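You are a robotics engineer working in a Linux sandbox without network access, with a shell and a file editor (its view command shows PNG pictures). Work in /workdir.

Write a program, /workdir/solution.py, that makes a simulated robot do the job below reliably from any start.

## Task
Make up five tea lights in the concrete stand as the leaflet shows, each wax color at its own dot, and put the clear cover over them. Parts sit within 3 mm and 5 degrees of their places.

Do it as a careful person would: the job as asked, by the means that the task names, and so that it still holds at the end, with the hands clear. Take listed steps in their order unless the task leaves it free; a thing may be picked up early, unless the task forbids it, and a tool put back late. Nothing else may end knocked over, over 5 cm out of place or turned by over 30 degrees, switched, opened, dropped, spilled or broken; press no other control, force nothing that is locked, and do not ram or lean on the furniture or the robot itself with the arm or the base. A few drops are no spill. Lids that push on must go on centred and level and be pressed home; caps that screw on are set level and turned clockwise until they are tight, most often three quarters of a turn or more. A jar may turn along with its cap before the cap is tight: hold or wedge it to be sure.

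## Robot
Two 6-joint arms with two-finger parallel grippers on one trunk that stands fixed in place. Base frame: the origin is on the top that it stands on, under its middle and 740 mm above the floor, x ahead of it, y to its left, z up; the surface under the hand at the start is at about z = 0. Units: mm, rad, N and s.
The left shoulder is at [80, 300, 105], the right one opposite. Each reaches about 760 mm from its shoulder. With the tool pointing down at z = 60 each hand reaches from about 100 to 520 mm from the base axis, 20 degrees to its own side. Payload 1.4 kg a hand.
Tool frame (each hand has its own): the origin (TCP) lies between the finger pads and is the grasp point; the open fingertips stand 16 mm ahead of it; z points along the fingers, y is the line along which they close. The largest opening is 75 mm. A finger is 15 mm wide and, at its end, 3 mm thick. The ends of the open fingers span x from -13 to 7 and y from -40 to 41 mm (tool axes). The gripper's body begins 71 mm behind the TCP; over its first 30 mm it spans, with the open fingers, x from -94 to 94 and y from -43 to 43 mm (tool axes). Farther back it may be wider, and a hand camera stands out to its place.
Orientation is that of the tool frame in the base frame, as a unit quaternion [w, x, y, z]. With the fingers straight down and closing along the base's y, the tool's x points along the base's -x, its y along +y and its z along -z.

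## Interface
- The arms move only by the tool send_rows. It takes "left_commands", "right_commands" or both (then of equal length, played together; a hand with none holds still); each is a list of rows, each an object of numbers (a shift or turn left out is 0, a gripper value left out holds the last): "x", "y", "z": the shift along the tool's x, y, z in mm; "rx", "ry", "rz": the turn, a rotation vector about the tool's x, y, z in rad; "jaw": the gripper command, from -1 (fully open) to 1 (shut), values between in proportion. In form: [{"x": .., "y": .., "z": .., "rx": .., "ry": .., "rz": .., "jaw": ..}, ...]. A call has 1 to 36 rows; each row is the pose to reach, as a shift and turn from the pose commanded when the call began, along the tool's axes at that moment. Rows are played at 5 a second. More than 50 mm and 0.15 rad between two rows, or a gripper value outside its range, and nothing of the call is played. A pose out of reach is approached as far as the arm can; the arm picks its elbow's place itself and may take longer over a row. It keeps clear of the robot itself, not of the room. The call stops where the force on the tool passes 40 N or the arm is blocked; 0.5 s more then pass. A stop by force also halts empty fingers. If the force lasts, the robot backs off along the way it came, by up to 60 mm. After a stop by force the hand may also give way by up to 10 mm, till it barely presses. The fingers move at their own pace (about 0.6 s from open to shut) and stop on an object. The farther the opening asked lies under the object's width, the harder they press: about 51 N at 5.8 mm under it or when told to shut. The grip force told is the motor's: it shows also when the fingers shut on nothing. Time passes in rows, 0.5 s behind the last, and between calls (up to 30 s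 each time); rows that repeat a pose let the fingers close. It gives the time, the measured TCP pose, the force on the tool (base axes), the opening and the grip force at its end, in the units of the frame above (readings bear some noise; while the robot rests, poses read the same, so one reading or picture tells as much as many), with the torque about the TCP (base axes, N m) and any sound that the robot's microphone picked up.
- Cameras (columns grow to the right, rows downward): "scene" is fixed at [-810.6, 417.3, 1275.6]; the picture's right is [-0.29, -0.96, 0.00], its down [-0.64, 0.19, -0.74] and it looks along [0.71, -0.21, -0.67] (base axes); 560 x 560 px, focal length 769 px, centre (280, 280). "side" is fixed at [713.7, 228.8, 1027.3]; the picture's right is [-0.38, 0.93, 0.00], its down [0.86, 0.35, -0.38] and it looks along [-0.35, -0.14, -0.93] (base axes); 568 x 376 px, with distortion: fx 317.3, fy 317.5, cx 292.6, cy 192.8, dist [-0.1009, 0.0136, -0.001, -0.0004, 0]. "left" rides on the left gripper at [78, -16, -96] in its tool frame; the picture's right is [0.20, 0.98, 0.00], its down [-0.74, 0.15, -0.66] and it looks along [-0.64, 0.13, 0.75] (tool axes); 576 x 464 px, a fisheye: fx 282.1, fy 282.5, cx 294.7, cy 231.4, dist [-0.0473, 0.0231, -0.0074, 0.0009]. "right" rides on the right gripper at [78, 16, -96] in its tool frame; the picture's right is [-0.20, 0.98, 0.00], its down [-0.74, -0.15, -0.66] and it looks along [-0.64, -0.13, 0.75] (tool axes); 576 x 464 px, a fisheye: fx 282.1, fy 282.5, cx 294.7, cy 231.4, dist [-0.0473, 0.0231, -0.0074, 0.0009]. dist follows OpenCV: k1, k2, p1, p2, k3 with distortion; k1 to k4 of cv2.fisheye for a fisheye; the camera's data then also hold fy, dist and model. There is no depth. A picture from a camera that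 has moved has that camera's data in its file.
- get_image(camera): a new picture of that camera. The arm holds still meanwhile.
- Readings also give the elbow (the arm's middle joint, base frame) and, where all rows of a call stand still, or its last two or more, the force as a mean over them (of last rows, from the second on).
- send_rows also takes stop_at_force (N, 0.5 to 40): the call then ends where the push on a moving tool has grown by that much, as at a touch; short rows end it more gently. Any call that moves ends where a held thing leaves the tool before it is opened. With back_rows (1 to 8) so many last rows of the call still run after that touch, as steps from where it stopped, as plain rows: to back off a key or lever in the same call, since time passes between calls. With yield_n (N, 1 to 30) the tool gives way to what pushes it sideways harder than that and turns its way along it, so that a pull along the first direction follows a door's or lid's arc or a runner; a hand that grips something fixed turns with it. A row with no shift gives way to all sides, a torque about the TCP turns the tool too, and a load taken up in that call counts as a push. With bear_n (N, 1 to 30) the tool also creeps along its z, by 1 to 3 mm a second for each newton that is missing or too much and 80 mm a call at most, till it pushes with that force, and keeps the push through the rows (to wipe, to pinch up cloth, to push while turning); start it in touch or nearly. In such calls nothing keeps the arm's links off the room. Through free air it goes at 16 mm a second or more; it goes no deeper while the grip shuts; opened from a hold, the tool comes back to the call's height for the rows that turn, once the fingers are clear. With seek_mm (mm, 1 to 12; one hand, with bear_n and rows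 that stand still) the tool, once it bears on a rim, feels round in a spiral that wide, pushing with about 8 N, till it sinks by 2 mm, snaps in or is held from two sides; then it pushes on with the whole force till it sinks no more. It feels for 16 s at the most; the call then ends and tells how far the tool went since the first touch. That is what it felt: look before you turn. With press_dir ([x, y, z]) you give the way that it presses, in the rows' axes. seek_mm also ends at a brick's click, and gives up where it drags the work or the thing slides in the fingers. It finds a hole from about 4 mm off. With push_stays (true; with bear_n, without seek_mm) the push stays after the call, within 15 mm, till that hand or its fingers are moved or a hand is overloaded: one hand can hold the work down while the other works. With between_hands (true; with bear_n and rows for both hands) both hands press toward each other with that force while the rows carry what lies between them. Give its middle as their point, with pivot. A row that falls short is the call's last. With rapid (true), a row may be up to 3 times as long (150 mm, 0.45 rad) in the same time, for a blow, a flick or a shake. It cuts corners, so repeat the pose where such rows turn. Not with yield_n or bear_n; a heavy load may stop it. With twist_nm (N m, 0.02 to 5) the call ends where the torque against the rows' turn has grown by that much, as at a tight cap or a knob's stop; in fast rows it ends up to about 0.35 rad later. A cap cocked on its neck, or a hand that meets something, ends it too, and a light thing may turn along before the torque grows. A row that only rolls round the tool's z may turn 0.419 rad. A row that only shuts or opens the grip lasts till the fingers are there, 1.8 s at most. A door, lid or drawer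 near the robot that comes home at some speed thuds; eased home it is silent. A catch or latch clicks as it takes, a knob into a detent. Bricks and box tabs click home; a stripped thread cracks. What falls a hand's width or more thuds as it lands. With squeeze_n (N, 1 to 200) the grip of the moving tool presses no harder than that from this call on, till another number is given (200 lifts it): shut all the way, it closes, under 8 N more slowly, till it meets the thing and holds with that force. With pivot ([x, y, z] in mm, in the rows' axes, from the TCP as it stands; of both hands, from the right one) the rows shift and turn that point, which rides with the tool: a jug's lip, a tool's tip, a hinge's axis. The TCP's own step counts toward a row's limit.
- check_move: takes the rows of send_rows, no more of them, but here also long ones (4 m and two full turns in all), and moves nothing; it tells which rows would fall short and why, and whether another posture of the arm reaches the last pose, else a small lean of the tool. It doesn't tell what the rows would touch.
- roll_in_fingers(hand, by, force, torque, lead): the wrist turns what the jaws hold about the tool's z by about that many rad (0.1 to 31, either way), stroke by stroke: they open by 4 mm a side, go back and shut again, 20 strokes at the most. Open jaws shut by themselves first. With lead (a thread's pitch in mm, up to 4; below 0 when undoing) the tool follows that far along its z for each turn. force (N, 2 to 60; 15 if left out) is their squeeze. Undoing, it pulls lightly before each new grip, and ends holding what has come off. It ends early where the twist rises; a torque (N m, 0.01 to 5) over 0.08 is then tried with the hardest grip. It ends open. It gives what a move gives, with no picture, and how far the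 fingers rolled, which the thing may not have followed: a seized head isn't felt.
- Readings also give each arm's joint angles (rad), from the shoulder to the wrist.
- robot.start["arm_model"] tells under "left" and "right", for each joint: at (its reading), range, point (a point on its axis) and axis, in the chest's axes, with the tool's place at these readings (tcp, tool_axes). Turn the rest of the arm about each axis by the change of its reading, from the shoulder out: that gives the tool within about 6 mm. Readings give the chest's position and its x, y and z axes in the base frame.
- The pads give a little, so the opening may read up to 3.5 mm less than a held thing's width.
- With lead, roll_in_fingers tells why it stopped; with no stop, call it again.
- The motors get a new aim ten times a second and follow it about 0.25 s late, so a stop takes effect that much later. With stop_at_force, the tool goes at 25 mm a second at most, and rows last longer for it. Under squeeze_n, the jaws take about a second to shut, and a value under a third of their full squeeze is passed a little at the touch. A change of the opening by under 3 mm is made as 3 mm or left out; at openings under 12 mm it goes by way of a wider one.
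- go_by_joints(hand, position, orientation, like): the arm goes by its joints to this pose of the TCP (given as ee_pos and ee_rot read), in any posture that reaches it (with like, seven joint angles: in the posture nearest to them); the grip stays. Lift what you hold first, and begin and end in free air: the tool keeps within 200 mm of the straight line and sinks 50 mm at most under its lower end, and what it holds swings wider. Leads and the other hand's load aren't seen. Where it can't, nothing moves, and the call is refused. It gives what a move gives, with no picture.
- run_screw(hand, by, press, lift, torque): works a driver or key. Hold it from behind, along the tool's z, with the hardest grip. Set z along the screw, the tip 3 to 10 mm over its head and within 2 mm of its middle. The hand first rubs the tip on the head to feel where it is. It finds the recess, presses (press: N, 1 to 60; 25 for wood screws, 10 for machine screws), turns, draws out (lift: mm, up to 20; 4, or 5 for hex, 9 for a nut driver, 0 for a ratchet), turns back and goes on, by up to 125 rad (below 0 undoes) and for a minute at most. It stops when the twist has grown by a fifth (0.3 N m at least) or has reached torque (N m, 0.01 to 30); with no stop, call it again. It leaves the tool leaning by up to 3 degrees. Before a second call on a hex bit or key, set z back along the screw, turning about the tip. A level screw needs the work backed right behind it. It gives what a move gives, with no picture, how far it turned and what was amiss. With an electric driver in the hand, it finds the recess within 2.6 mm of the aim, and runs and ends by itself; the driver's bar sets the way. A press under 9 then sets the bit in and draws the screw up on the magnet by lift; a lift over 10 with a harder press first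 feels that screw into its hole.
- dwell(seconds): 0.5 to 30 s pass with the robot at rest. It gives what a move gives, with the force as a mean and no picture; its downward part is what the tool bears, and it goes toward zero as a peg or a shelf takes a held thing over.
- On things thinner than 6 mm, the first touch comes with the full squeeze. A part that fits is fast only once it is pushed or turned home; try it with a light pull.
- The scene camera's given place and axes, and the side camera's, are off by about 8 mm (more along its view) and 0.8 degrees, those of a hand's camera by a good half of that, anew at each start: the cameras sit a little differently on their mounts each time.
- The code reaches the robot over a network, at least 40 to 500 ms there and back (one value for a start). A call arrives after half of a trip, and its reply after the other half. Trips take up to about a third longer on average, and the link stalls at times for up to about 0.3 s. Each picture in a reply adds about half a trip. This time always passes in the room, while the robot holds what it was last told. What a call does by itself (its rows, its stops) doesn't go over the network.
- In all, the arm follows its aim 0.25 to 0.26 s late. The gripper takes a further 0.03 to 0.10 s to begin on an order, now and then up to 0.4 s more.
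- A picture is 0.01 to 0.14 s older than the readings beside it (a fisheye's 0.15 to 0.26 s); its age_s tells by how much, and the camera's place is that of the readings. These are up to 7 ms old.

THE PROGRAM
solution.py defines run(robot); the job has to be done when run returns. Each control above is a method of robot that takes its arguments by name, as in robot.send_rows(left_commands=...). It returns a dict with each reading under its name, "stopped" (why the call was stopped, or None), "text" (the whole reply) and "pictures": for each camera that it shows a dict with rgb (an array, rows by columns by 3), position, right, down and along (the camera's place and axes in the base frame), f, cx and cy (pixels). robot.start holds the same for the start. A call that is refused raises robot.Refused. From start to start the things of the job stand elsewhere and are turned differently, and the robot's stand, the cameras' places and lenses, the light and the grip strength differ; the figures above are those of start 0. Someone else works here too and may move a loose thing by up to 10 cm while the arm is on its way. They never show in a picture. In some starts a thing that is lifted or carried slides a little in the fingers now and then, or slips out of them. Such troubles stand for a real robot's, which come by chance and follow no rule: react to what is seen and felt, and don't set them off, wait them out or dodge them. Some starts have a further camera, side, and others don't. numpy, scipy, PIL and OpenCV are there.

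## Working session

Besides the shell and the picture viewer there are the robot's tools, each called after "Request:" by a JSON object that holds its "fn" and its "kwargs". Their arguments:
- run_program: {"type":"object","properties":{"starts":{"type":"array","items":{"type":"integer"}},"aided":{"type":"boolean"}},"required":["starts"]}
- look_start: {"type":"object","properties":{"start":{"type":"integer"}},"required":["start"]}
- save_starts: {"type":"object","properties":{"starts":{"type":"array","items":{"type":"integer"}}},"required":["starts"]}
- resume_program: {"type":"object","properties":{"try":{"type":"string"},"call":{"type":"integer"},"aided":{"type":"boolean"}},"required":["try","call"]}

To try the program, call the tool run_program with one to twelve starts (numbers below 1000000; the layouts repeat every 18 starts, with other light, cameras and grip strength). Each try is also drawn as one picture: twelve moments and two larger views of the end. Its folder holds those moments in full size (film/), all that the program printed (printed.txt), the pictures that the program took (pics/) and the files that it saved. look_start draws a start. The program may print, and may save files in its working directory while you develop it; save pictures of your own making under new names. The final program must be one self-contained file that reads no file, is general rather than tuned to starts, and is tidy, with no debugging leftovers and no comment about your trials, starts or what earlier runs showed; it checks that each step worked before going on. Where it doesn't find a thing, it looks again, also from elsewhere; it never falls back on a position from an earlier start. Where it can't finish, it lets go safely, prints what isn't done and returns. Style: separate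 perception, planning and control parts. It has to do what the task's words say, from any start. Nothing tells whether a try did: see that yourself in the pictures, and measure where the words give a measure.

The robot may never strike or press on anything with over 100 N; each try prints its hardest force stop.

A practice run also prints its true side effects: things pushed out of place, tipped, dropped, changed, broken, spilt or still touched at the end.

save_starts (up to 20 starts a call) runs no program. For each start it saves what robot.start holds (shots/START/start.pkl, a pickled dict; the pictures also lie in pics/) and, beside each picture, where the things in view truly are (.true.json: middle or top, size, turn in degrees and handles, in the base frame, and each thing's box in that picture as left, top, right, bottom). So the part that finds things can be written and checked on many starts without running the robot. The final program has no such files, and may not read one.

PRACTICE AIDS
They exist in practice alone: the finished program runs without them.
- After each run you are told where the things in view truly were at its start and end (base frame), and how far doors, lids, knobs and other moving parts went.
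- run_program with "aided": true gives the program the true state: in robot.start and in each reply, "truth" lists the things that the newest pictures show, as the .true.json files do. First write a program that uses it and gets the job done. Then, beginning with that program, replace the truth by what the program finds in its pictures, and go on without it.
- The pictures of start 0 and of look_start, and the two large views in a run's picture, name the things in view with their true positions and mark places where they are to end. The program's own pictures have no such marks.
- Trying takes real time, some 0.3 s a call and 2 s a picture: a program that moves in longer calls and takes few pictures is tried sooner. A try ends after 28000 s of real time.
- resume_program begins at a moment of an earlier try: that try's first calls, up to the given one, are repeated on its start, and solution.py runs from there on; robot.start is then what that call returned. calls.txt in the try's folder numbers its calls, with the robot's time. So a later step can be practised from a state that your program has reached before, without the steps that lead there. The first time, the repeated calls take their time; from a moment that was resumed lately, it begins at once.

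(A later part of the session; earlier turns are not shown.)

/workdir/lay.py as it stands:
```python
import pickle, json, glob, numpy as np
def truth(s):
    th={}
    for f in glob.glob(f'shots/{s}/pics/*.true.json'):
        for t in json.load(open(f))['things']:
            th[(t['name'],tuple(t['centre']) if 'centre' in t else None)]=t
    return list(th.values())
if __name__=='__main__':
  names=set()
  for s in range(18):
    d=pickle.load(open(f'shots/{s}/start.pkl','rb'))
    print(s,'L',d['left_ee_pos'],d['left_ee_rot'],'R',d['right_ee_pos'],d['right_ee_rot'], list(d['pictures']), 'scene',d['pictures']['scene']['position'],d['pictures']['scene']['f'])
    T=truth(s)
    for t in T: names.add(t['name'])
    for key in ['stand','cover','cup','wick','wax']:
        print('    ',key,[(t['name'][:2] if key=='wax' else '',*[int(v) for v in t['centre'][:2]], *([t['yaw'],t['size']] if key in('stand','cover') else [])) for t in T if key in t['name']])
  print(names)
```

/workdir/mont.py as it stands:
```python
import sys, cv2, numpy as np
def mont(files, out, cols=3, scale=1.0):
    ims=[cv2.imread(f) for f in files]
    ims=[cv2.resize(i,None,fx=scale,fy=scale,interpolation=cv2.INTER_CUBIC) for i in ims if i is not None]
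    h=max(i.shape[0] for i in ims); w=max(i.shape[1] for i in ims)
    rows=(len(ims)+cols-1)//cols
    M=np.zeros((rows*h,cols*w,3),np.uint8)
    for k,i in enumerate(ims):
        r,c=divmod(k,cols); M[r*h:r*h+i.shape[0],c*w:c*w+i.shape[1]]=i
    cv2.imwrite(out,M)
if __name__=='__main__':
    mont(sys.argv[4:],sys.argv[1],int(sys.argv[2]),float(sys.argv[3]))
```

View /workdir/tmp/a.png

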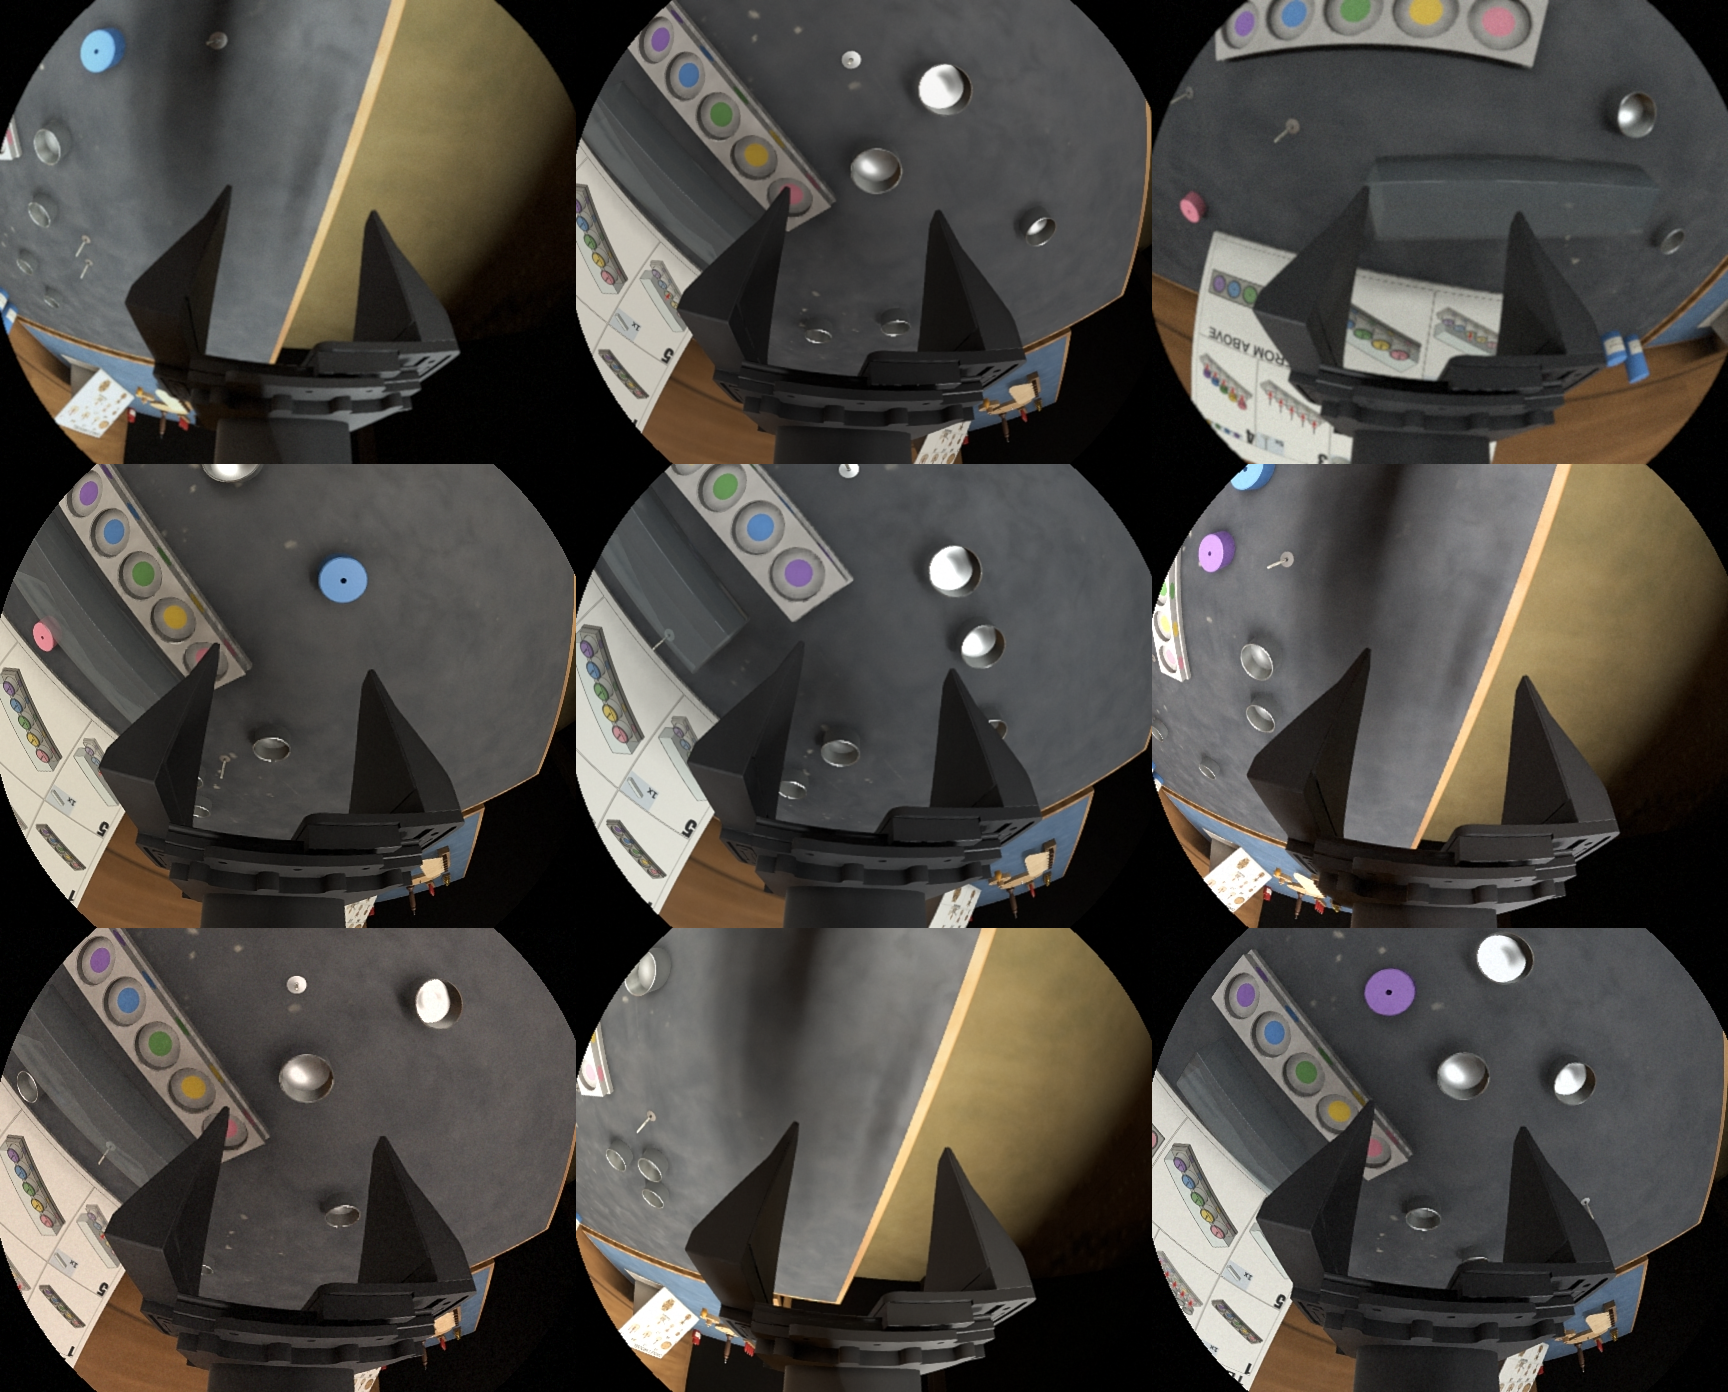

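View /workdir/tmp/c.png

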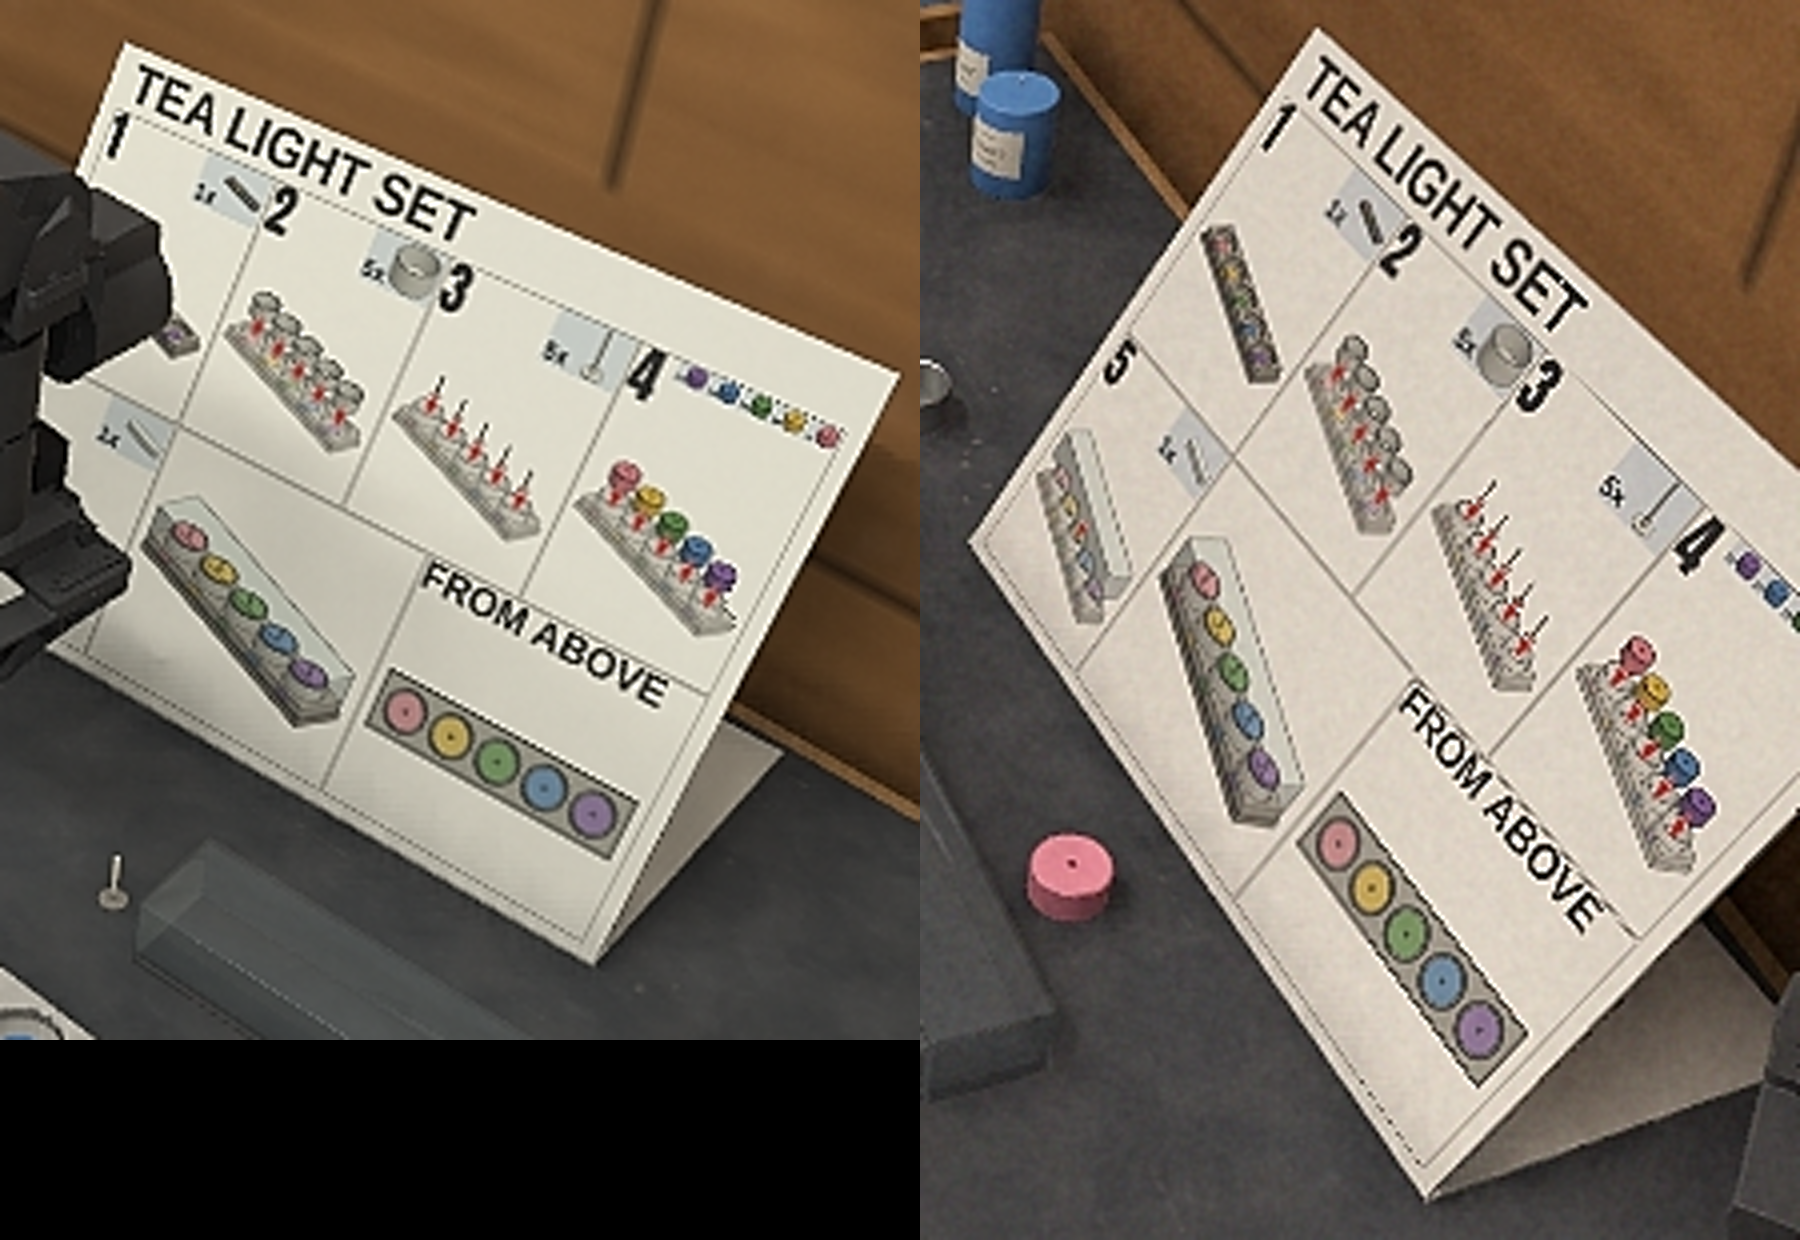

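```bash
cd /workdir
python3 - <<'E'
import pickle, json, glob, numpy as np
from lay import truth
for s in range(18):
    T=truth(s)
    for t in T:
        if t['name'] in('leaflet','clear dust cover'): print(s,{k:v for k,v in t.items() if k!='box'})
for s in range(18):
    T=truth(s)
    r=[]
    for t in T:
        if 'cup' in t['name'] or 'wick' in t['name'] or 'wax' in t['name']:
            c=np.array(t['centre'][:2]); 
            dl=np.hypot(*(c-[60,300])); dr=np.hypot(*(c-[60,-300]))
            r.append((int(min(dl,dr)),t['name'].split()[-1][:4],'L' if dl<dr else 'R'))
    r.sort()
    st=[t for t in T if 'stand' in t['name']][0]
    a=np.radians(st['yaw']); c=np.array(st['centre'][:2]); u=np.array([np.cos(a),np.sin(a)])
    print(s,r[:2],r[-5:],'stand L',[int(np.hypot(*(c+k*48*u-[60,300]))) for k in (-2,2)],'R',[int(np.hypot(*(c+k*48*u-[60,-300]))) for k in (-2,2)])
E
```

```text
5 {'name': 'clear dust cover', 'centre': [360.0, 86.0, 21.0], 'size': [252.0, 58.0, 42.0], 'yaw': -135.0, 'tilt': 0, 'foot_top_z': [0.0, 42.0]}
11 {'name': 'clear dust cover', 'centre': [400.0, -145.0, 21.0], 'size': [252.0, 58.0, 42.0], 'yaw': 178.0, 'tilt': 0, 'foot_top_z': [0.0, 42.0]}
17 {'name': 'clear dust cover', 'centre': [484.0, 179.0, 21.0], 'size': [252.0, 58.0, 42.0], 'yaw': -135.0, 'tilt': 0, 'foot_top_z': [0.0, 42.0]}
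17 {'name': 'leaflet', 'centre': [470.0, -82.0, 133.0], 'size': [420.0, 193.0, 265.0], 'yaw': -142.0, 'tilt': 0, 'foot_top_z': [0.0, 265.0]}
0 [(189, 'blan', 'R'), (260, 'wick', 'L')] [(559, 'wick', 'L'), (611, 'wick', 'R'), (612, 'cup', 'L'), (646, 'cup', 'R'), (758, 'cup', 'R')] stand L [554, 424] R [530, 370]
1 [(202, 'blan', 'L'), (208, 'blan', 'R')] [(564, 'wick', 'L'), (596, 'cup', 'L'), (611, 'cup', 'R'), (616, 'wick', 'L'), (715, 'cup', 'R')] stand L [494, 385] R [425, 291]
2 [(166, 'blan', 'L'), (192, 'wick', 'L')] [(356, 'cup', 'L'), (429, 'cup', 'L'), (554, 'wick', 'L'), (587, 'cup', 'L'), (626, 'cup', 'L')] stand L [402, 322] R [673, 484]
3 [(118, 'wick', 'L'), (137, 'cup', 'L')] [(408, 'wick', 'L'), (410, 'blan', 'R'), (469, 'blan', 'L'), (471, 'cup', 'L'), (539, 'blan', 'R')] stand L [238, 306] R [655, 487]
4 [(194, 'wick', 'L'), (231, 'blan', 'R')] [(498, 'cup', 'L'), (560, 'wick', 'L'), (604, 'cup', 'L'), (629, 'cup', 'L'), (696, 'cup', 'L')] stand L [413, 334] R [673, 484]
5 [(164, 'wick', 'L'), (173, 'blan', 'L')] [(352, 'cup', 'L'), (445, 'wick', 'L'), (454, 'cup', 'L'), (492, 'cup', 'L'), (582, 'cup', 'L')] stand L [283, 326] R [436, 622]
6 [(207, 'blan', 'R'), (235, 'wick', 'R')] [(500, 'wick', 'R'), (525, 'cup', 'L'), (597, 'cup', 'L'), (640, 'cup', 'R'), (722, 'cup', 'R')] stand L [561, 407] R [514, 379]
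7 [(157, 'blan', 'L'), (190, 'blan', 'R')] [(372, 'wick', 'R'), (491, 'cup', 'L'), (499, 'cup', 'L'), (510, 'wick', 'L'), (696, 'cup', 'L')] stand L [413, 324] R [682, 495]
8 [(167, 'blan', 'R'), (171, 'blan', 'L')] [(487, 'wick', 'L'), (556, 'cup', 'L'), (569, 'cup', 'R'), (623, 'cup', 'L'), (691, 'cup', 'L')] stand L [492, 377] R [459, 320]
9 [(192, 'wick', 'L'), (195, 'wick', 'L')] [(343, 'cup', 'L'), (386, 'wick', 'R'), (518, 'cup', 'L'), (520, 'wick', 'L'), (615, 'cup', 'L')] stand L [438, 348] R [697, 507]
10 [(128, 'wick', 'L'), (216, 'blan', 'L')] [(438, 'wick', 'L'), (467, 'cup', 'L'), (573, 'cup', 'L'), (602, 'wick', 'L'), (606, 'cup', 'L')] stand L [387, 287] R [704, 518]
11 [(208, 'wick', 'R'), (230, 'blan', 'R')] [(601, 'cup', 'R'), (662, 'wick', 'R'), (663, 'wick', 'L'), (728, 'cup', 'L'), (759, 'cup', 'R')] stand L [560, 432] R [496, 340]
12 [(86, 'blan', 'L'), (128, 'wick', 'L')] [(374, 'cup', 'L'), (382, 'cup', 'L'), (461, 'wick', 'L'), (488, 'cup', 'L'), (556, 'wick', 'L')] stand L [339, 278] R [699, 507]
13 [(100, 'blan', 'L'), (168, 'cup', 'L')] [(354, 'wick', 'L'), (386, 'wick', 'L'), (407, 'wick', 'L'), (444, 'blan', 'R'), (496, 'cup', 'L')] stand L [284, 345] R [660, 493]
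14 [(209, 'wick', 'L'), (218, 'wick', 'L')] [(518, 'cup', 'L'), (570, 'wick', 'L'), (576, 'cup', 'L'), (619, 'cup', 'L'), (644, 'wick', 'L')] stand L [379, 295] R [681, 494]
15 [(162, 'blan', 'L'), (191, 'blan', 'L')] [(398, 'wick', 'R'), (444, 'wick', 'L'), (507, 'cup', 'L'), (600, 'cup', 'L'), (646, 'cup', 'L')] stand L [399, 301] R [698, 513]
16 [(135, 'wick', 'L'), (193, 'cup', 'L')] [(331, 'cup', 'L'), (375, 'blan', 'R'), (425, 'wick', 'R'), (481, 'blan', 'R'), (489, 'wick', 'R')] stand L [369, 500] R [480, 338]
17 [(144, 'blan', 'L'), (174, 'wick', 'L')] [(487, 'cup', 'L'), (488, 'wick', 'L'), (604, 'cup', 'L'), (622, 'cup', 'L'), (642, 'cup', 'L')] stand L [383, 263] R [701, 524]
```

```bash
cd /workdir; cat > kin0.py <<'E'
import pickle, numpy as np
from scipy.spatial.transform import Rotation as Rot
np.set_printoptions(precision=3,suppress=True,linewidth=160)
def fk(m,q):
    R=np.eye(3); t=np.zeros(3); pts=[]
    for i in range(7):
        p=np.array(m['point'][i]); a=np.array(m['axis'][i])
        pts.append((R@p+t,R@a))
        if i==2: continue
        Ri=Rot.from_rotvec(a/np.linalg.norm(a)*(q[i]-m['at'][i])).as_matrix()
        t=R@(p-Ri@p)+t; R=R@Ri
    return R@np.array(m['tcp'])+t, R@np.array(m['tool_axes']).T, pts
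for s in (0,5,17):
  d=pickle.load(open(f'shots/{s}/start.pkl','rb'))
  for h in ('left','right'):
    m=d['arm_model'][h]
    p,R,pts=fk(m,[0,0,0,np.pi/2,np.pi/2,np.pi/2,0])
    print(s,h,p,R.ravel()); 
    if s==0:
        for a in pts: print('   ',*a)
    else: print('  ',np.array([a[0] for a in pts]).ravel())
  print(d['chest position'],d['chest axes'], {c:(d['pictures'][c]['f'],d['pictures'][c]['cx'],d['pictures'][c]['cy'],d['pictures'][c].get('dist')) for c in d['pictures']})
E
python3 kin0.py; python3 - <<'E'
import pickle,numpy as np
from scipy.spatial.transform import Rotation as Rot
np.set_printoptions(precision=3,suppress=True,linewidth=160)
for s in range(18):
  d=pickle.load(open(f'/workdir/shots/{s}/start.pkl','rb'))
  for h in('left','right'):
    p=d['pictures'][h]; q=d[h+'_ee_rot']; R=Rot.from_quat([*q[1:],q[0]]).as_matrix()
    print(s,h,R.T@(p['position']-d[h+'_ee_pos']),R.T@p['along'],R.T@p['right'],p['f'],p['cx'],p['cy'],p['rgb'].shape) if s<5 else None
  print(s,d['pictures']['side']['position'],d['pictures']['side']['f'],d['pictures']['side']['rgb'].shape,d['pictures']['scene']['rgb'].shape, d['pictures']['scene'].get('model'))
E
```

```text
0 left [280.959 299.965  83.727] [-1. -0.  0.  0.  1. -0. -0. -0. -1.]
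    [ 60.  300.  -40.9] [ 0.  0. -1.]
    [ 80.001 299.933   0.   ] [0. 1. 0.]
    [ 80.001 299.933   0.   ] [0. 0. 0.]
    [ 79.946 300.003 264.058] [ 0.  1. -0.]
    [324.967 299.974 324.036] [ 0.  1. -0.]
    [364.522 300.027 249.995] [ 1. -0.  0.]
    [325.004 300.002 214.716] [-0.  0.  1.]
0 right [ 280.934 -299.964   83.644] [-1. -0. -0. -0.  1.  0.  0.  0. -1.]
    [  60.  -300.   -40.9] [0. 0. 1.]
    [  80.045 -299.956    0.   ] [-0.  1.  0.]
    [  80.045 -299.956    0.   ] [0. 0. 0.]
    [  79.993 -300.007  263.971] [-0.  1.  0.]
    [ 325.065 -299.985  323.959] [-0.  1.  0.]
    [ 364.528 -299.945  250.012] [-1. -0.  0.]
    [ 325.019 -300.006  214.716] [-0.  0. -1.]
[0.0, -0.1, 105.1] [[1.0, 0.0, 0.0], [0.0, 1.0, 0.0], [0.0, 0.0, 1.0]] {'scene': (769.3, 280.0, 280.0, None), 'right': (282.1, 294.7, 231.4, array([-0.047,  0.023, -0.007,  0.001])), 'left': (282.1, 294.7, 231.4, array([-0.047,  0.023, -0.007,  0.001])), 'side': (317.3, 292.6, 192.8, array([-0.101,  0.014, -0.001, -0.   ,  0.   ]))}
5 left [280.947 299.963  83.637] [-1.  0. -0.  0.  1. -0.  0. -0. -1.]
   [ 60.    300.    -40.9    80.001 299.95    0.     80.001 299.95    0.     79.941 300.014 264.056 324.958 300.006 324.007 364.505 299.991 250.013 325.03
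 299.974 214.685]
5 right [ 280.992 -300.016   83.798] [-1.  0. -0.  0.  1. -0.  0. -0. -1.]
   [  60.    -300.     -40.9     80.001 -300.02     0.      80.001 -300.02     0.      80.041 -300.019  263.978  325.038 -300.017  323.976  364.499 -299.973
  250.015  324.986 -300.058  214.712]
[0.1, 0.0, 105.1] [[1.0, 0.0, 0.0], [0.0, 1.0, 0.0], [0.0, 0.0, 1.0]] {'scene': (629.4, 280.0, 280.0, None), 'right': (282.1, 294.7, 231.4, array([-0.047,  0.023, -0.007,  0.001])), 'left': (282.1, 294.7, 231.4, array([-0.047,  0.023, -0.007,  0.001])), 'side': (472.1, 292.6, 192.8, array([-0.101,  0.014, -0.001, -0.   ,  0.   ]))}
17 left [280.975 299.943  83.715] [-1.  0.  0.  0.  1.  0. -0.  0. -1.]
   [ 60.    300.    -40.9    80.001 299.926   0.     80.001 299.926   0.     80.008 299.956 264.002 325.014 299.935 324.061 364.478 299.973 250.024 324.957
 299.943 214.732]
17 right [ 281.021 -300.046   83.723] [-1.  0. -0.  0.  1. -0.  0.  0. -1.]
   [  60.    -300.     -40.9     80.001 -299.995    0.      80.001 -299.995    0.      80.057 -299.975  264.074  324.98  -299.986  324.002  364.531 -299.967
  250.008  324.984 -300.032  214.741]
[0.0, 0.1, 104.9] [[1.0, 0.0, 0.0], [0.0, 1.0, 0.0], [0.0, 0.0, 1.0]] {'scene': (502.5, 280.0, 280.0, None), 'right': (282.1, 294.7, 231.4, array([-0.047,  0.023, -0.007,  0.001])), 'left': (282.1, 294.7, 231.4, array([-0.047,  0.023, -0.007,  0.001])), 'side': (342.5, 292.6, 192.8, array([-0.101,  0.014, -0.001, -0.   ,  0.   ]))}
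0 left [ 78.668 -15.332 -96.085] [-0.644  0.133  0.754] [ 0.201  0.98  -0.001] 282.1 294.7 231.4 (464, 576, 3)
0 right [ 77.476  16.559 -95.701] [-0.643 -0.134  0.754] [-0.205  0.979 -0.001] 282.1 294.7 231.4 (464, 576, 3)
0 [ 713.7  228.8 1027.3] 317.3 (376, 568, 3) (560, 560, 3) None
1 left [ 76.756 -16.533 -94.041] [-0.645  0.132  0.753] [ 0.201  0.98  -0.   ] 282.1 294.7 231.4 (464, 576, 3)
1 right [ 78.731  16.607 -95.778] [-0.643 -0.134  0.754] [-0.205  0.979 -0.   ] 282.1 294.7 231.4 (464, 576, 3)
1 [712.5 192.9 985.7] 396.5 (376, 568, 3) (560, 560, 3) None
2 left [ 77.926 -17.182 -95.956] [-0.641  0.136  0.755] [ 0.205  0.979 -0.003] 282.1 294.7 231.4 (464, 576, 3)
2 right [ 79.1    15.828 -95.64 ] [-0.643 -0.13   0.755] [-0.2    0.98  -0.002] 282.1 294.7 231.4 (464, 576, 3)
2 [ 447.3 -140.6 1436.9] 472.1 (376, 568, 3) (560, 560, 3) None
3 left [ 78.21  -15.39  -96.138] [-0.643  0.134  0.754] [0.204 0.979 0.   ] 282.1 294.7 231.4 (464, 576, 3)
3 right [ 77.295  15.843 -95.956] [-0.642 -0.132  0.755] [-0.201  0.98  -0.001] 282.1 294.7 231.4 (464, 576, 3)
3 [-129.3  159.1 1428.8] 472.1 (376, 568, 3) (560, 560, 3) None
4 left [ 77.591 -16.735 -96.017] [-0.642  0.133  0.755] [0.205 0.979 0.001] 282.1 294.7 231.4 (464, 576, 3)
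4 right [ 79.039  15.932 -95.71 ] [-0.643 -0.134  0.754] [-0.201  0.98   0.002] 282.1 294.7 231.4 (464, 576, 3)
4 [ 388.2   58.1 1513. ] 404.4 (376, 568, 3) (560, 560, 3) None
5 [ 119.7 -203.7 1377.9] 472.1 (376, 568, 3) (560, 560, 3) None
6 [ 288.6  149.  1006.9] 353.0 (376, 568, 3) (560, 560, 3) None
7 [ 272.3  522.3 1370.1] 472.1 (376, 568, 3) (560, 560, 3) None
8 [ 634.1  215.3 1026.2] 330.7 (376, 568, 3) (560, 560, 3) None
9 [-135.8  453.4 1374.2] 472.1 (376, 568, 3) (560, 560, 3) None
10 [ 287.9  357.4 1432.6] 423.0 (376, 568, 3) (560, 560, 3) None
11 [ 365.5  302.  1030.7] 327.7 (376, 568, 3) (560, 560, 3) None
12 [583.  879.7 817.1] 402.5 (376, 568, 3) (560, 560, 3) None
13 [ 105.6  160.  1155.8] 407.7 (376, 568, 3) (560, 560, 3) None
14 [ 510.9   64.2 1460.8] 463.7 (376, 568, 3) (560, 560, 3) None
15 [ 180.   528.1 1475.9] 472.1 (376, 568, 3) (560, 560, 3) None
16 [   3.4  -25.7 1327.8] 472.1 (376, 568, 3) (560, 560, 3) None
17 [ 551.7  204.1 1171.3] 342.5 (376, 568, 3) (560, 560, 3) None
```

```bash
cd /workdir; python3 -c "
import cv2, numpy as np
L=[(14,(130,120,350,340)),(3,(90,130,310,350)),(7,(130,80,350,300)),(10,(150,70,370,290))]
ims=[]
for s,(x0,y0,x1,y1) in L:
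    a=cv2.imread(f'shots/{s}/pics/000_scene.png')[y0:y1,x0:x1]
    a=(255*(a/255.)**0.6).astype(np.uint8)
    ims.append(cv2.resize(a,None,fx=3.4,fy=3.4,interpolation=cv2.INTER_CUBIC))
cv2.imwrite('tmp/c.png',np.vstack([np.hstack(ims[:2]),np.hstack(ims[2:])]))"
```

```text
(no output)
```

View /workdir/tmp/c.png

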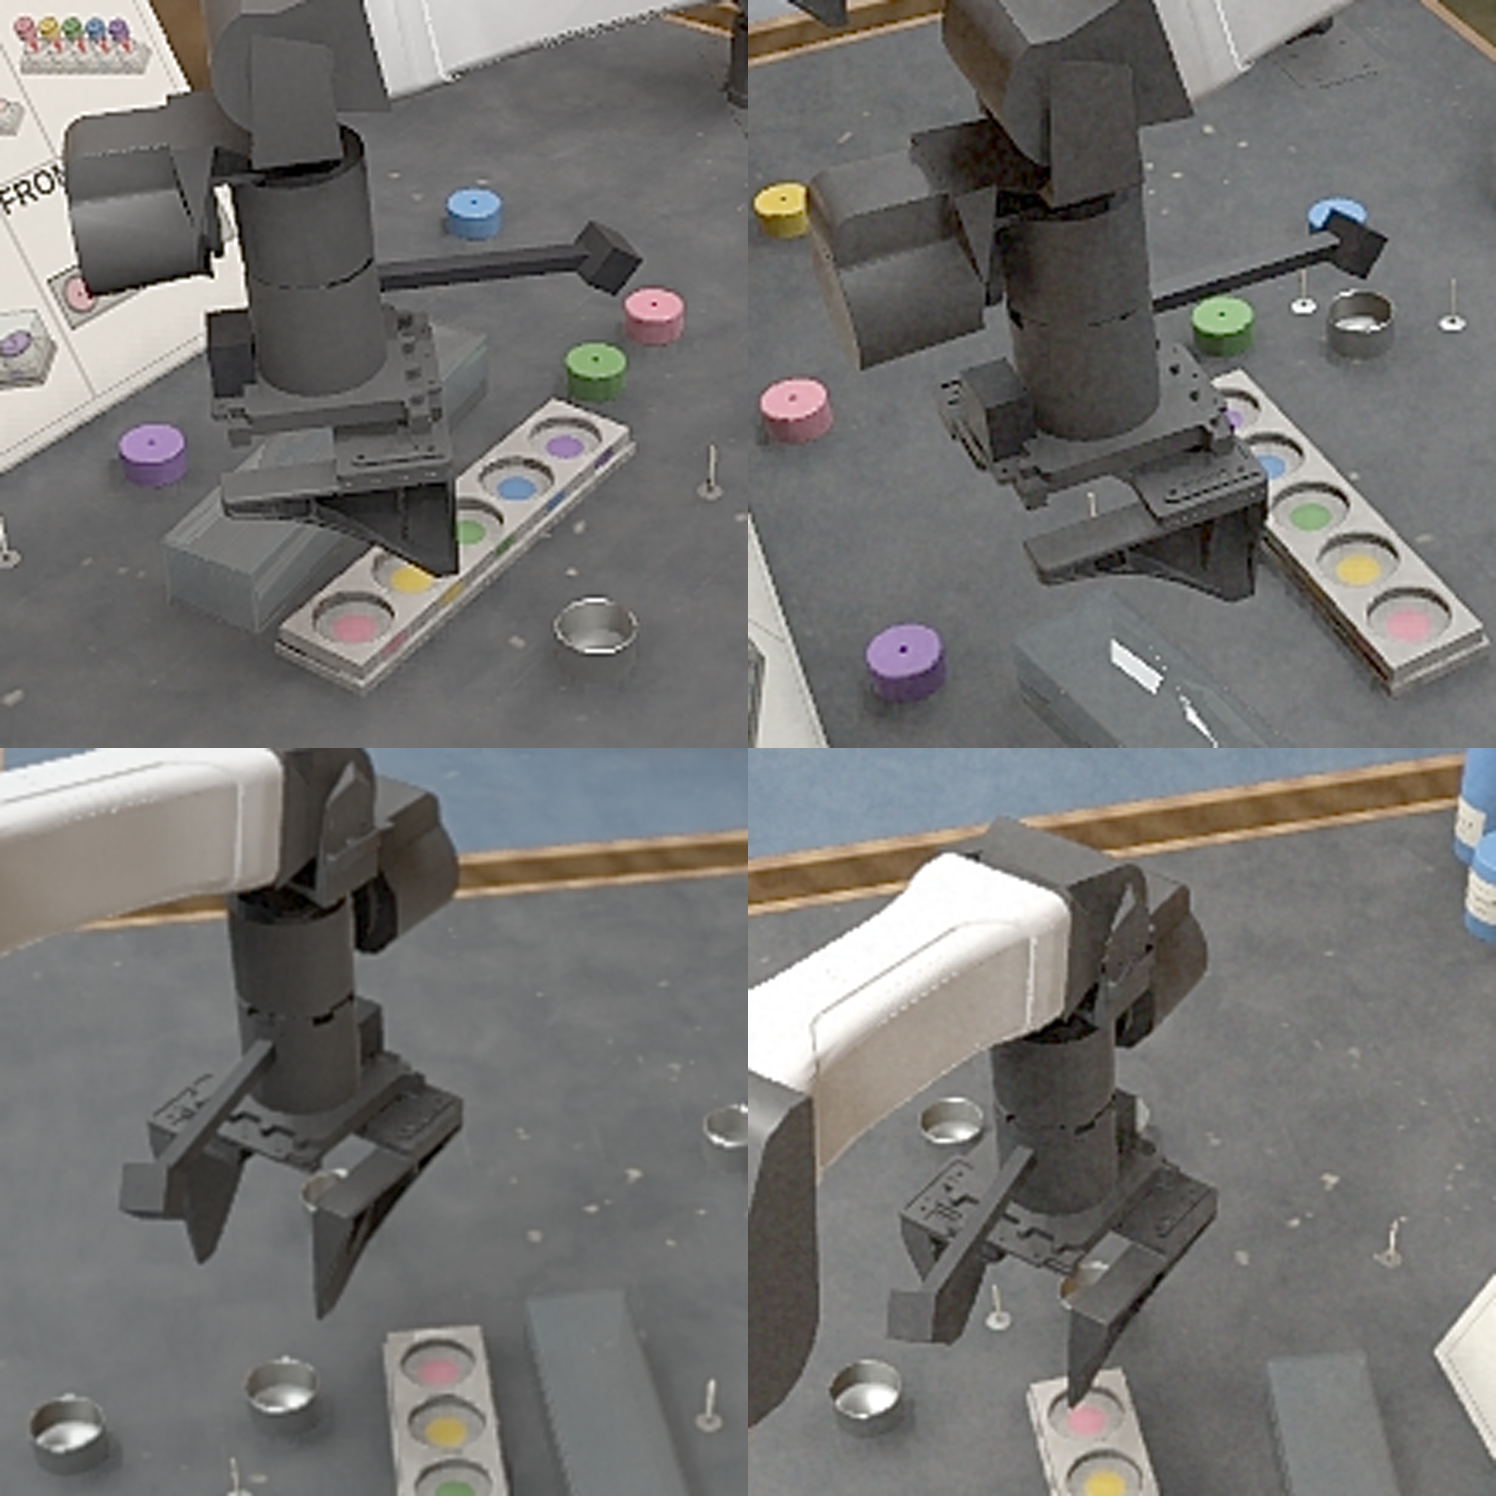

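```bash
cd /workdir; cat > solution.py <<'E'
import numpy as np, pickle, time
from scipy.spatial.transform import Rotation as Rot
def quat(R):
    q=Rot.from_matrix(R).as_quat(); return [float(q[3]),*map(float,q[:3])]
def pose(r,h):
    q=r[h+'_ee_rot']; return np.array(r[h+'_ee_pos']),Rot.from_quat([*q[1:],q[0]]).as_matrix()
def run(robot):
    np.set_printoptions(precision=3,suppress=True,linewidth=160)
    log=[]
    print([a for a in dir(robot) if not a.startswith('__')])
    D=np.diag([-1.,1,-1])
    def show(tag,r):
        p,R=pose(r,'left')
        print(tag,'t',r['clock'],p,np.degrees(Rot.from_matrix(R@D.T).as_rotvec()),r['left_joint angles'],r['left_wrist_force'],r['stopped'],list(r.get('pictures',{})),round(time.time()-t0,1))
        log.append((tag,r))
    t0=time.time()
    show('start',robot.start)
    r=robot.send_rows(left_commands=[{'z':-10}]); show('up',r); print(r['text']); print(r.keys())
    r=robot.go_by_joints(hand='left',position=[380,200,130],orientation=quat(D)); show('gbj',r); print(r['text'])
    r=robot.dwell(seconds=1); show('dwell',r)
    r=robot.get_image(camera='left'); show('img',r); print(r['text']); print(r.keys())
    r=robot.check_move(left_commands=[{'x':-300}]); print(r)
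    for ax in 'xyz':
        for k in range(5):
            r=robot.send_rows(left_commands=[{ax:2}]); show('+'+ax,r)
        for k in range(8):
            r=robot.send_rows(left_commands=[{ax:-2}]); show('-'+ax,r)
    pickle.dump(log,open('log.pkl','wb'))
E
```

```text
(no output)
```

Request:
{"fn": "run_program", "kwargs": {"starts": [2], "aided": true}}

```text
start 2: the program crashed; ended at 4 s after 4 calls; force stops 0; side effects: none; picture: runs/002_start2/film.png
truly, at the start (base frame, mm): concrete tea light stand middle [389.0, 176.0, 9.0], turned -136.0 degrees; tea light cup middle [640.0, 392.0, 11.0], turned -82.0 degrees; tea light cup middle [339.0, 343.0, 11.0], turned 24.0 degrees; tea light cup middle [686.0, 288.0, 11.0], turned -132.0 degrees; tea light cup middle [416.0, 311.0, 11.0], turned -20.0 degrees; tea light cup middle [440.0, 501.0, 11.0], turned -42.0 degrees; tea light wick middle [336.0, 274.0, 16.0], turned 134.0 degrees; tea light wick middle [605.0, 196.0, 16.0], turned 3.0 degrees; tea light wick middle [281.0, 172.0, 16.0], turned 179.0 degrees; tea light wick middle [252.0, 298.0, 16.0], turned 3.0 degrees; tea light wick middle [184.0, 9.0, 16.0], turned -173.0 degrees; pink wax blank middle [217.0, 245.0, 10.0], turned 141.0 degrees; yellow wax blank middle [198.0, 86.0, 10.0], turned -162.0 degrees; green wax blank middle [295.0, -76.0, 10.0], turned 136.0 degrees; blue wax blank middle [250.0, -31.0, 10.0], turned 153.0 degrees; purple wax blank middle [168.0, -116.0, 10.0], turned 40.0 degrees
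truly, at the end (base frame, mm): concrete tea light stand middle [389.0, 176.0, 9.0], turned -136.0 degrees; tea light cup middle [640.0, 392.0, 11.0], turned -82.0 degrees; tea light cup middle [339.0, 343.0, 11.0], turned 24.0 degrees; tea light cup middle [686.0, 288.0, 11.0], turned -132.0 degrees; tea light cup middle [416.0, 311.0, 11.0], turned -20.0 degrees; tea light cup middle [440.0, 501.0, 11.0], turned -42.0 degrees; tea light wick middle [336.0, 274.0, 16.0], turned 134.0 degrees; tea light wick middle [605.0, 196.0, 16.0], turned 3.0 degrees; tea light wick middle [281.0, 172.0, 16.0], turned 179.0 degrees; tea light wick middle [252.0, 298.0, 16.0], turned 3.0 degrees; tea light wick middle [184.0, 9.0, 16.0], turned -173.0 degrees; pink wax blank middle [217.0, 245.0, 10.0], turned 141.0 degrees; yellow wax blank middle [198.0, 86.0, 10.0], turned -162.0 degrees; green wax blank middle [295.0, -76.0, 10.0], turned 136.0 degrees; blue wax blank middle [250.0, -31.0, 10.0], turned 153.0 degrees; purple wax blank middle [168.0, -116.0, 10.0], turned 40.0 degrees

right_ee_rot: [-0.015, 0.002, 1.0, 0.001]
right_wrist_force: [-0.7, 0.6, -0.4]
right_moment: [-0.04, 0.01, -0.02]
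right_opening: 75.1
right_gripper_force: 0.0
right_joint angles: [0.007, 0.091, 0.0, 1.74, 1.34, 1.569, 0.012]
right_elbow: [103.8, -300.0, 368.0]
left joints allow a turn about the tool's z of: [2.094, -2.094]
chest position: [-0.0, -0.1, 104.9]
chest axes: [[1.0, 0.0, 0.0], [0.0, 1.0, 0.0], [0.0, 0.0, 1.0]]
dict_keys(['stopped', 'text', 'clock', 'left_ee_pos', 'left_ee_rot', 'left_wrist_force', 'left_moment', 'left_opening', 'left_gripper_force', 'left_joint angles', 'left_elbow', 'right_ee_pos', 'right_ee_rot', 'right_wrist_force', 'right_moment', 'right_opening', 'right_gripper_force', 'right_joint angles', 'right_elbow', "left joints allow a turn about the tool's z of", 'chest position', 'chest axes', 'truth', 'pictures'])
gbj t 1.8 [381.2 199.  127.3] [-0.344  0.344 -0.458] [0.269, 0.424, 0.0, 1.3, 1.421, 1.566, 0.26] [-1.6, 0.8, -1.0] None [] 1.1
clock: 1.8
left_ee_pos: [381.2, 199.0, 127.3]
left_ee_rot: [-0.003, 0.004, 1.0, -0.003]
left_wrist_force: [-1.6, 0.8, -1.0]
left_moment: [-0.05, -0.01, -0.09]
left_opening: 75.1
left_gripper_force: 0.0
left_joint angles: [0.269, 0.424, 0.0, 1.3, 1.421, 1.566, 0.26]
left_elbow: [184.0, 265.9, 345.9]
right_ee_pos: [305.2, -297.3, 123.9]
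right_ee_rot: [-0.015, 0.003, 1.0, 0.001]
right_wrist_force: [0.4, 0.7, 0.8]
right_moment: [0.01, -0.03, 0.0]
right_opening: 75.1
right_gripper_force: 0.0
right_joint angles: [0.007, 0.091, 0.0, 1.74, 1.34, 1.569, 0.012]
right_elbow: [103.8, -300.0, 368.0]
chest position: [-0.0, -0.1, 104.9]
chest axes: [[1.0, 0.0, 0.0], [0.0, 1.0, 0.0], [0.0, 0.0, 1.0]]
dwell t 3.5 [381.1 198.8 127.4] [-0.115  0.229 -0.344] [0.271, 0.422, 0.0, 1.302, 1.421, 1.567, 0.265] [2.3, -1.2, -0.1] None [] 1.9
Traceback (most recent call last):
  File "solution.py", line 21, in run
    r=robot.get_image(camera='left'); show('img',r); print(r['text']); print(r.keys())
                                      ~~~~^^^^^^^^^
  File "solution.py", line 13, in show
    p,R=pose(r,'left')
        ~~~~^^^^^^^^^^
  File "solution.py", line 6, in pose
    q=r[h+'_ee_rot']; return np.array(r[h+'_ee_pos']),Rot.from_quat([*q[1:],q[0]]).as_matrix()
      ~^^^^^^^^^^^^^
KeyError: 'left_ee_rot'
```

```bash
cd /workdir; ls -R runs | head -30; head -5 runs/002_start2/printed.txt; cat runs/002_start2/calls.txt; sed -n 3,12p runs/002_start2/printed.txt; cat > solution.py <<'E'
import numpy as np, pickle, time
from scipy.spatial.transform import Rotation as Rot
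def quat(R):
    q=Rot.from_matrix(R).as_quat(); return [float(q[3]),*map(float,q[:3])]
def pose(r,h):
    q=r[h+'_ee_rot']; return np.array(r[h+'_ee_pos']),Rot.from_quat([*q[1:],q[0]]).as_matrix()
def run(robot):
    np.set_printoptions(precision=2,suppress=True,linewidth=160)
    log=[]; f=open('out.txt','w')
    D=np.diag([-1.,1,-1])
    def show(tag,r):
        p,R=pose(r,'left')
        print(tag,'t',r['clock'],p,np.degrees(Rot.from_matrix(R@D.T).as_rotvec()),r['left_joint angles'],r['left_wrist_force'],r['stopped'],list(r.get('pictures',{})),round(time.time()-t0,1),file=f)
        log.append((tag,r))
    t0=time.time()
    r=robot.go_by_joints(hand='left',position=[380,200,130],orientation=quat(D)); show('gbj',r)
    r=robot.get_image(camera='left'); print(r['text'],r.keys(),time.time()-t0,file=f); log.append(('img',r))
    r=robot.check_move(left_commands=[{'x':-300}]); print(r,file=f)
    for ax in 'xyz':
        for k in range(5):
            r=robot.send_rows(left_commands=[{ax:1}]); show('+'+ax,r)
        for k in range(8):
            r=robot.send_rows(left_commands=[{ax:-1}]); show('-'+ax,r)
        r=robot.dwell(seconds=2); show('dwell',r)
        r=robot.dwell(seconds=2); show('dwell',r)
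    pickle.dump(log,open('log.pkl','wb')); f.close()
E
```

```text
runs:
002_start2

runs/002_start2:
calls.txt
film
film.png
pics
printed.txt
solution.py

runs/002_start2/film:
00_0s.png
01_0s.png
02_0s.png
03_0s.png
04_0s.png
05_0s.png
06_4s.png
07_4s.png
08_4s.png
09_4s.png
10_4s.png
11_4s.png

runs/002_start2/pics:
000_left.json
000_left.png
000_right.json
000_right.png
['Refused', '_answer', '_n', 'start']
start t 0.0 [397.  296.3 115.8] [-0.344  1.375  0.   ] [0.007, 0.45, 0.0, 1.312, 1.403, 1.566, 0.009] [0.6, -0.4, -1.1] None ['scene', 'right', 'left', 'side'] 0.0
up t 0.8 [396.7 295.7 125.9] [-0.344  1.26   0.   ] [0.009, 0.45, 0.0, 1.271, 1.443, 1.566, 0.009] [-2.8, 0.0, -2.1] None [] 0.5
clock: 0.8
left_ee_pos: [396.7, 295.7, 125.9]
1 0.8 s send_rows
2 1.8 s go_by_joints
3 3.5 s dwell
4 3.6 s get_image
up t 0.8 [396.7 295.7 125.9] [-0.344  1.26   0.   ] [0.009, 0.45, 0.0, 1.271, 1.443, 1.566, 0.009] [-2.8, 0.0, -2.1] None [] 0.5
clock: 0.8
left_ee_pos: [396.7, 295.7, 125.9]
left_ee_rot: [-0.011, 0.0, 1.0, -0.003]
left_wrist_force: [-2.8, 0.0, -2.1]
left_moment: [0.0, -0.02, -0.02]
left_opening: 75.1
left_gripper_force: 0.0
left_joint angles: [0.009, 0.45, 0.0, 1.271, 1.443, 1.566, 0.009]
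left_elbow: [195.0, 299.0, 342.9]
```

Request:
{"fn": "run_program", "kwargs": {"starts": [2]}}

```text
start 2: the program ran to its end; ended at 50 s after 48 calls; force stops 0; side effects: none; picture: runs/003_start2/film.png
truly, at the start (base frame, mm): concrete tea light stand middle [389.0, 176.0, 9.0], turned -136.0 degrees; tea light cup middle [640.0, 392.0, 11.0], turned -82.0 degrees; tea light cup middle [339.0, 343.0, 11.0], turned 24.0 degrees; tea light cup middle [686.0, 288.0, 11.0], turned -132.0 degrees; tea light cup middle [416.0, 311.0, 11.0], turned -20.0 degrees; tea light cup middle [440.0, 501.0, 11.0], turned -42.0 degrees; tea light wick middle [336.0, 274.0, 16.0], turned 134.0 degrees; tea light wick middle [605.0, 196.0, 16.0], turned 3.0 degrees; tea light wick middle [281.0, 172.0, 16.0], turned 179.0 degrees; tea light wick middle [252.0, 298.0, 16.0], turned 3.0 degrees; tea light wick middle [184.0, 9.0, 16.0], turned -173.0 degrees; pink wax blank middle [217.0, 245.0, 10.0], turned 141.0 degrees; yellow wax blank middle [198.0, 86.0, 10.0], turned -162.0 degrees; green wax blank middle [295.0, -76.0, 10.0], turned 136.0 degrees; blue wax blank middle [250.0, -31.0, 10.0], turned 153.0 degrees; purple wax blank middle [168.0, -116.0, 10.0], turned 40.0 degrees
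truly, at the end (base frame, mm): concrete tea light stand middle [389.0, 176.0, 9.0], turned -136.0 degrees; tea light cup middle [640.0, 392.0, 11.0], turned -82.0 degrees; tea light cup middle [339.0, 343.0, 11.0], turned 24.0 degrees; tea light cup middle [686.0, 288.0, 11.0], turned -132.0 degrees; tea light cup middle [416.0, 311.0, 11.0], turned -20.0 degrees; tea light cup middle [440.0, 501.0, 11.0], turned -42.0 degrees; tea light wick middle [336.0, 274.0, 16.0], turned 134.0 degrees; tea light wick middle [605.0, 196.0, 16.0], turned 3.0 degrees; tea light wick middle [281.0, 172.0, 16.0], turned 179.0 degrees; tea light wick middle [252.0, 298.0, 16.0], turned 3.0 degrees; tea light wick middle [184.0, 9.0, 16.0], turned -173.0 degrees; pink wax blank middle [217.0, 245.0, 10.0], turned 141.0 degrees; yellow wax blank middle [198.0, 86.0, 10.0], turned -162.0 degrees; green wax blank middle [295.0, -76.0, 10.0], turned 136.0 degrees; blue wax blank middle [250.0, -31.0, 10.0], turned 153.0 degrees; purple wax blank middle [168.0, -116.0, 10.0], turned 40.0 degrees
```

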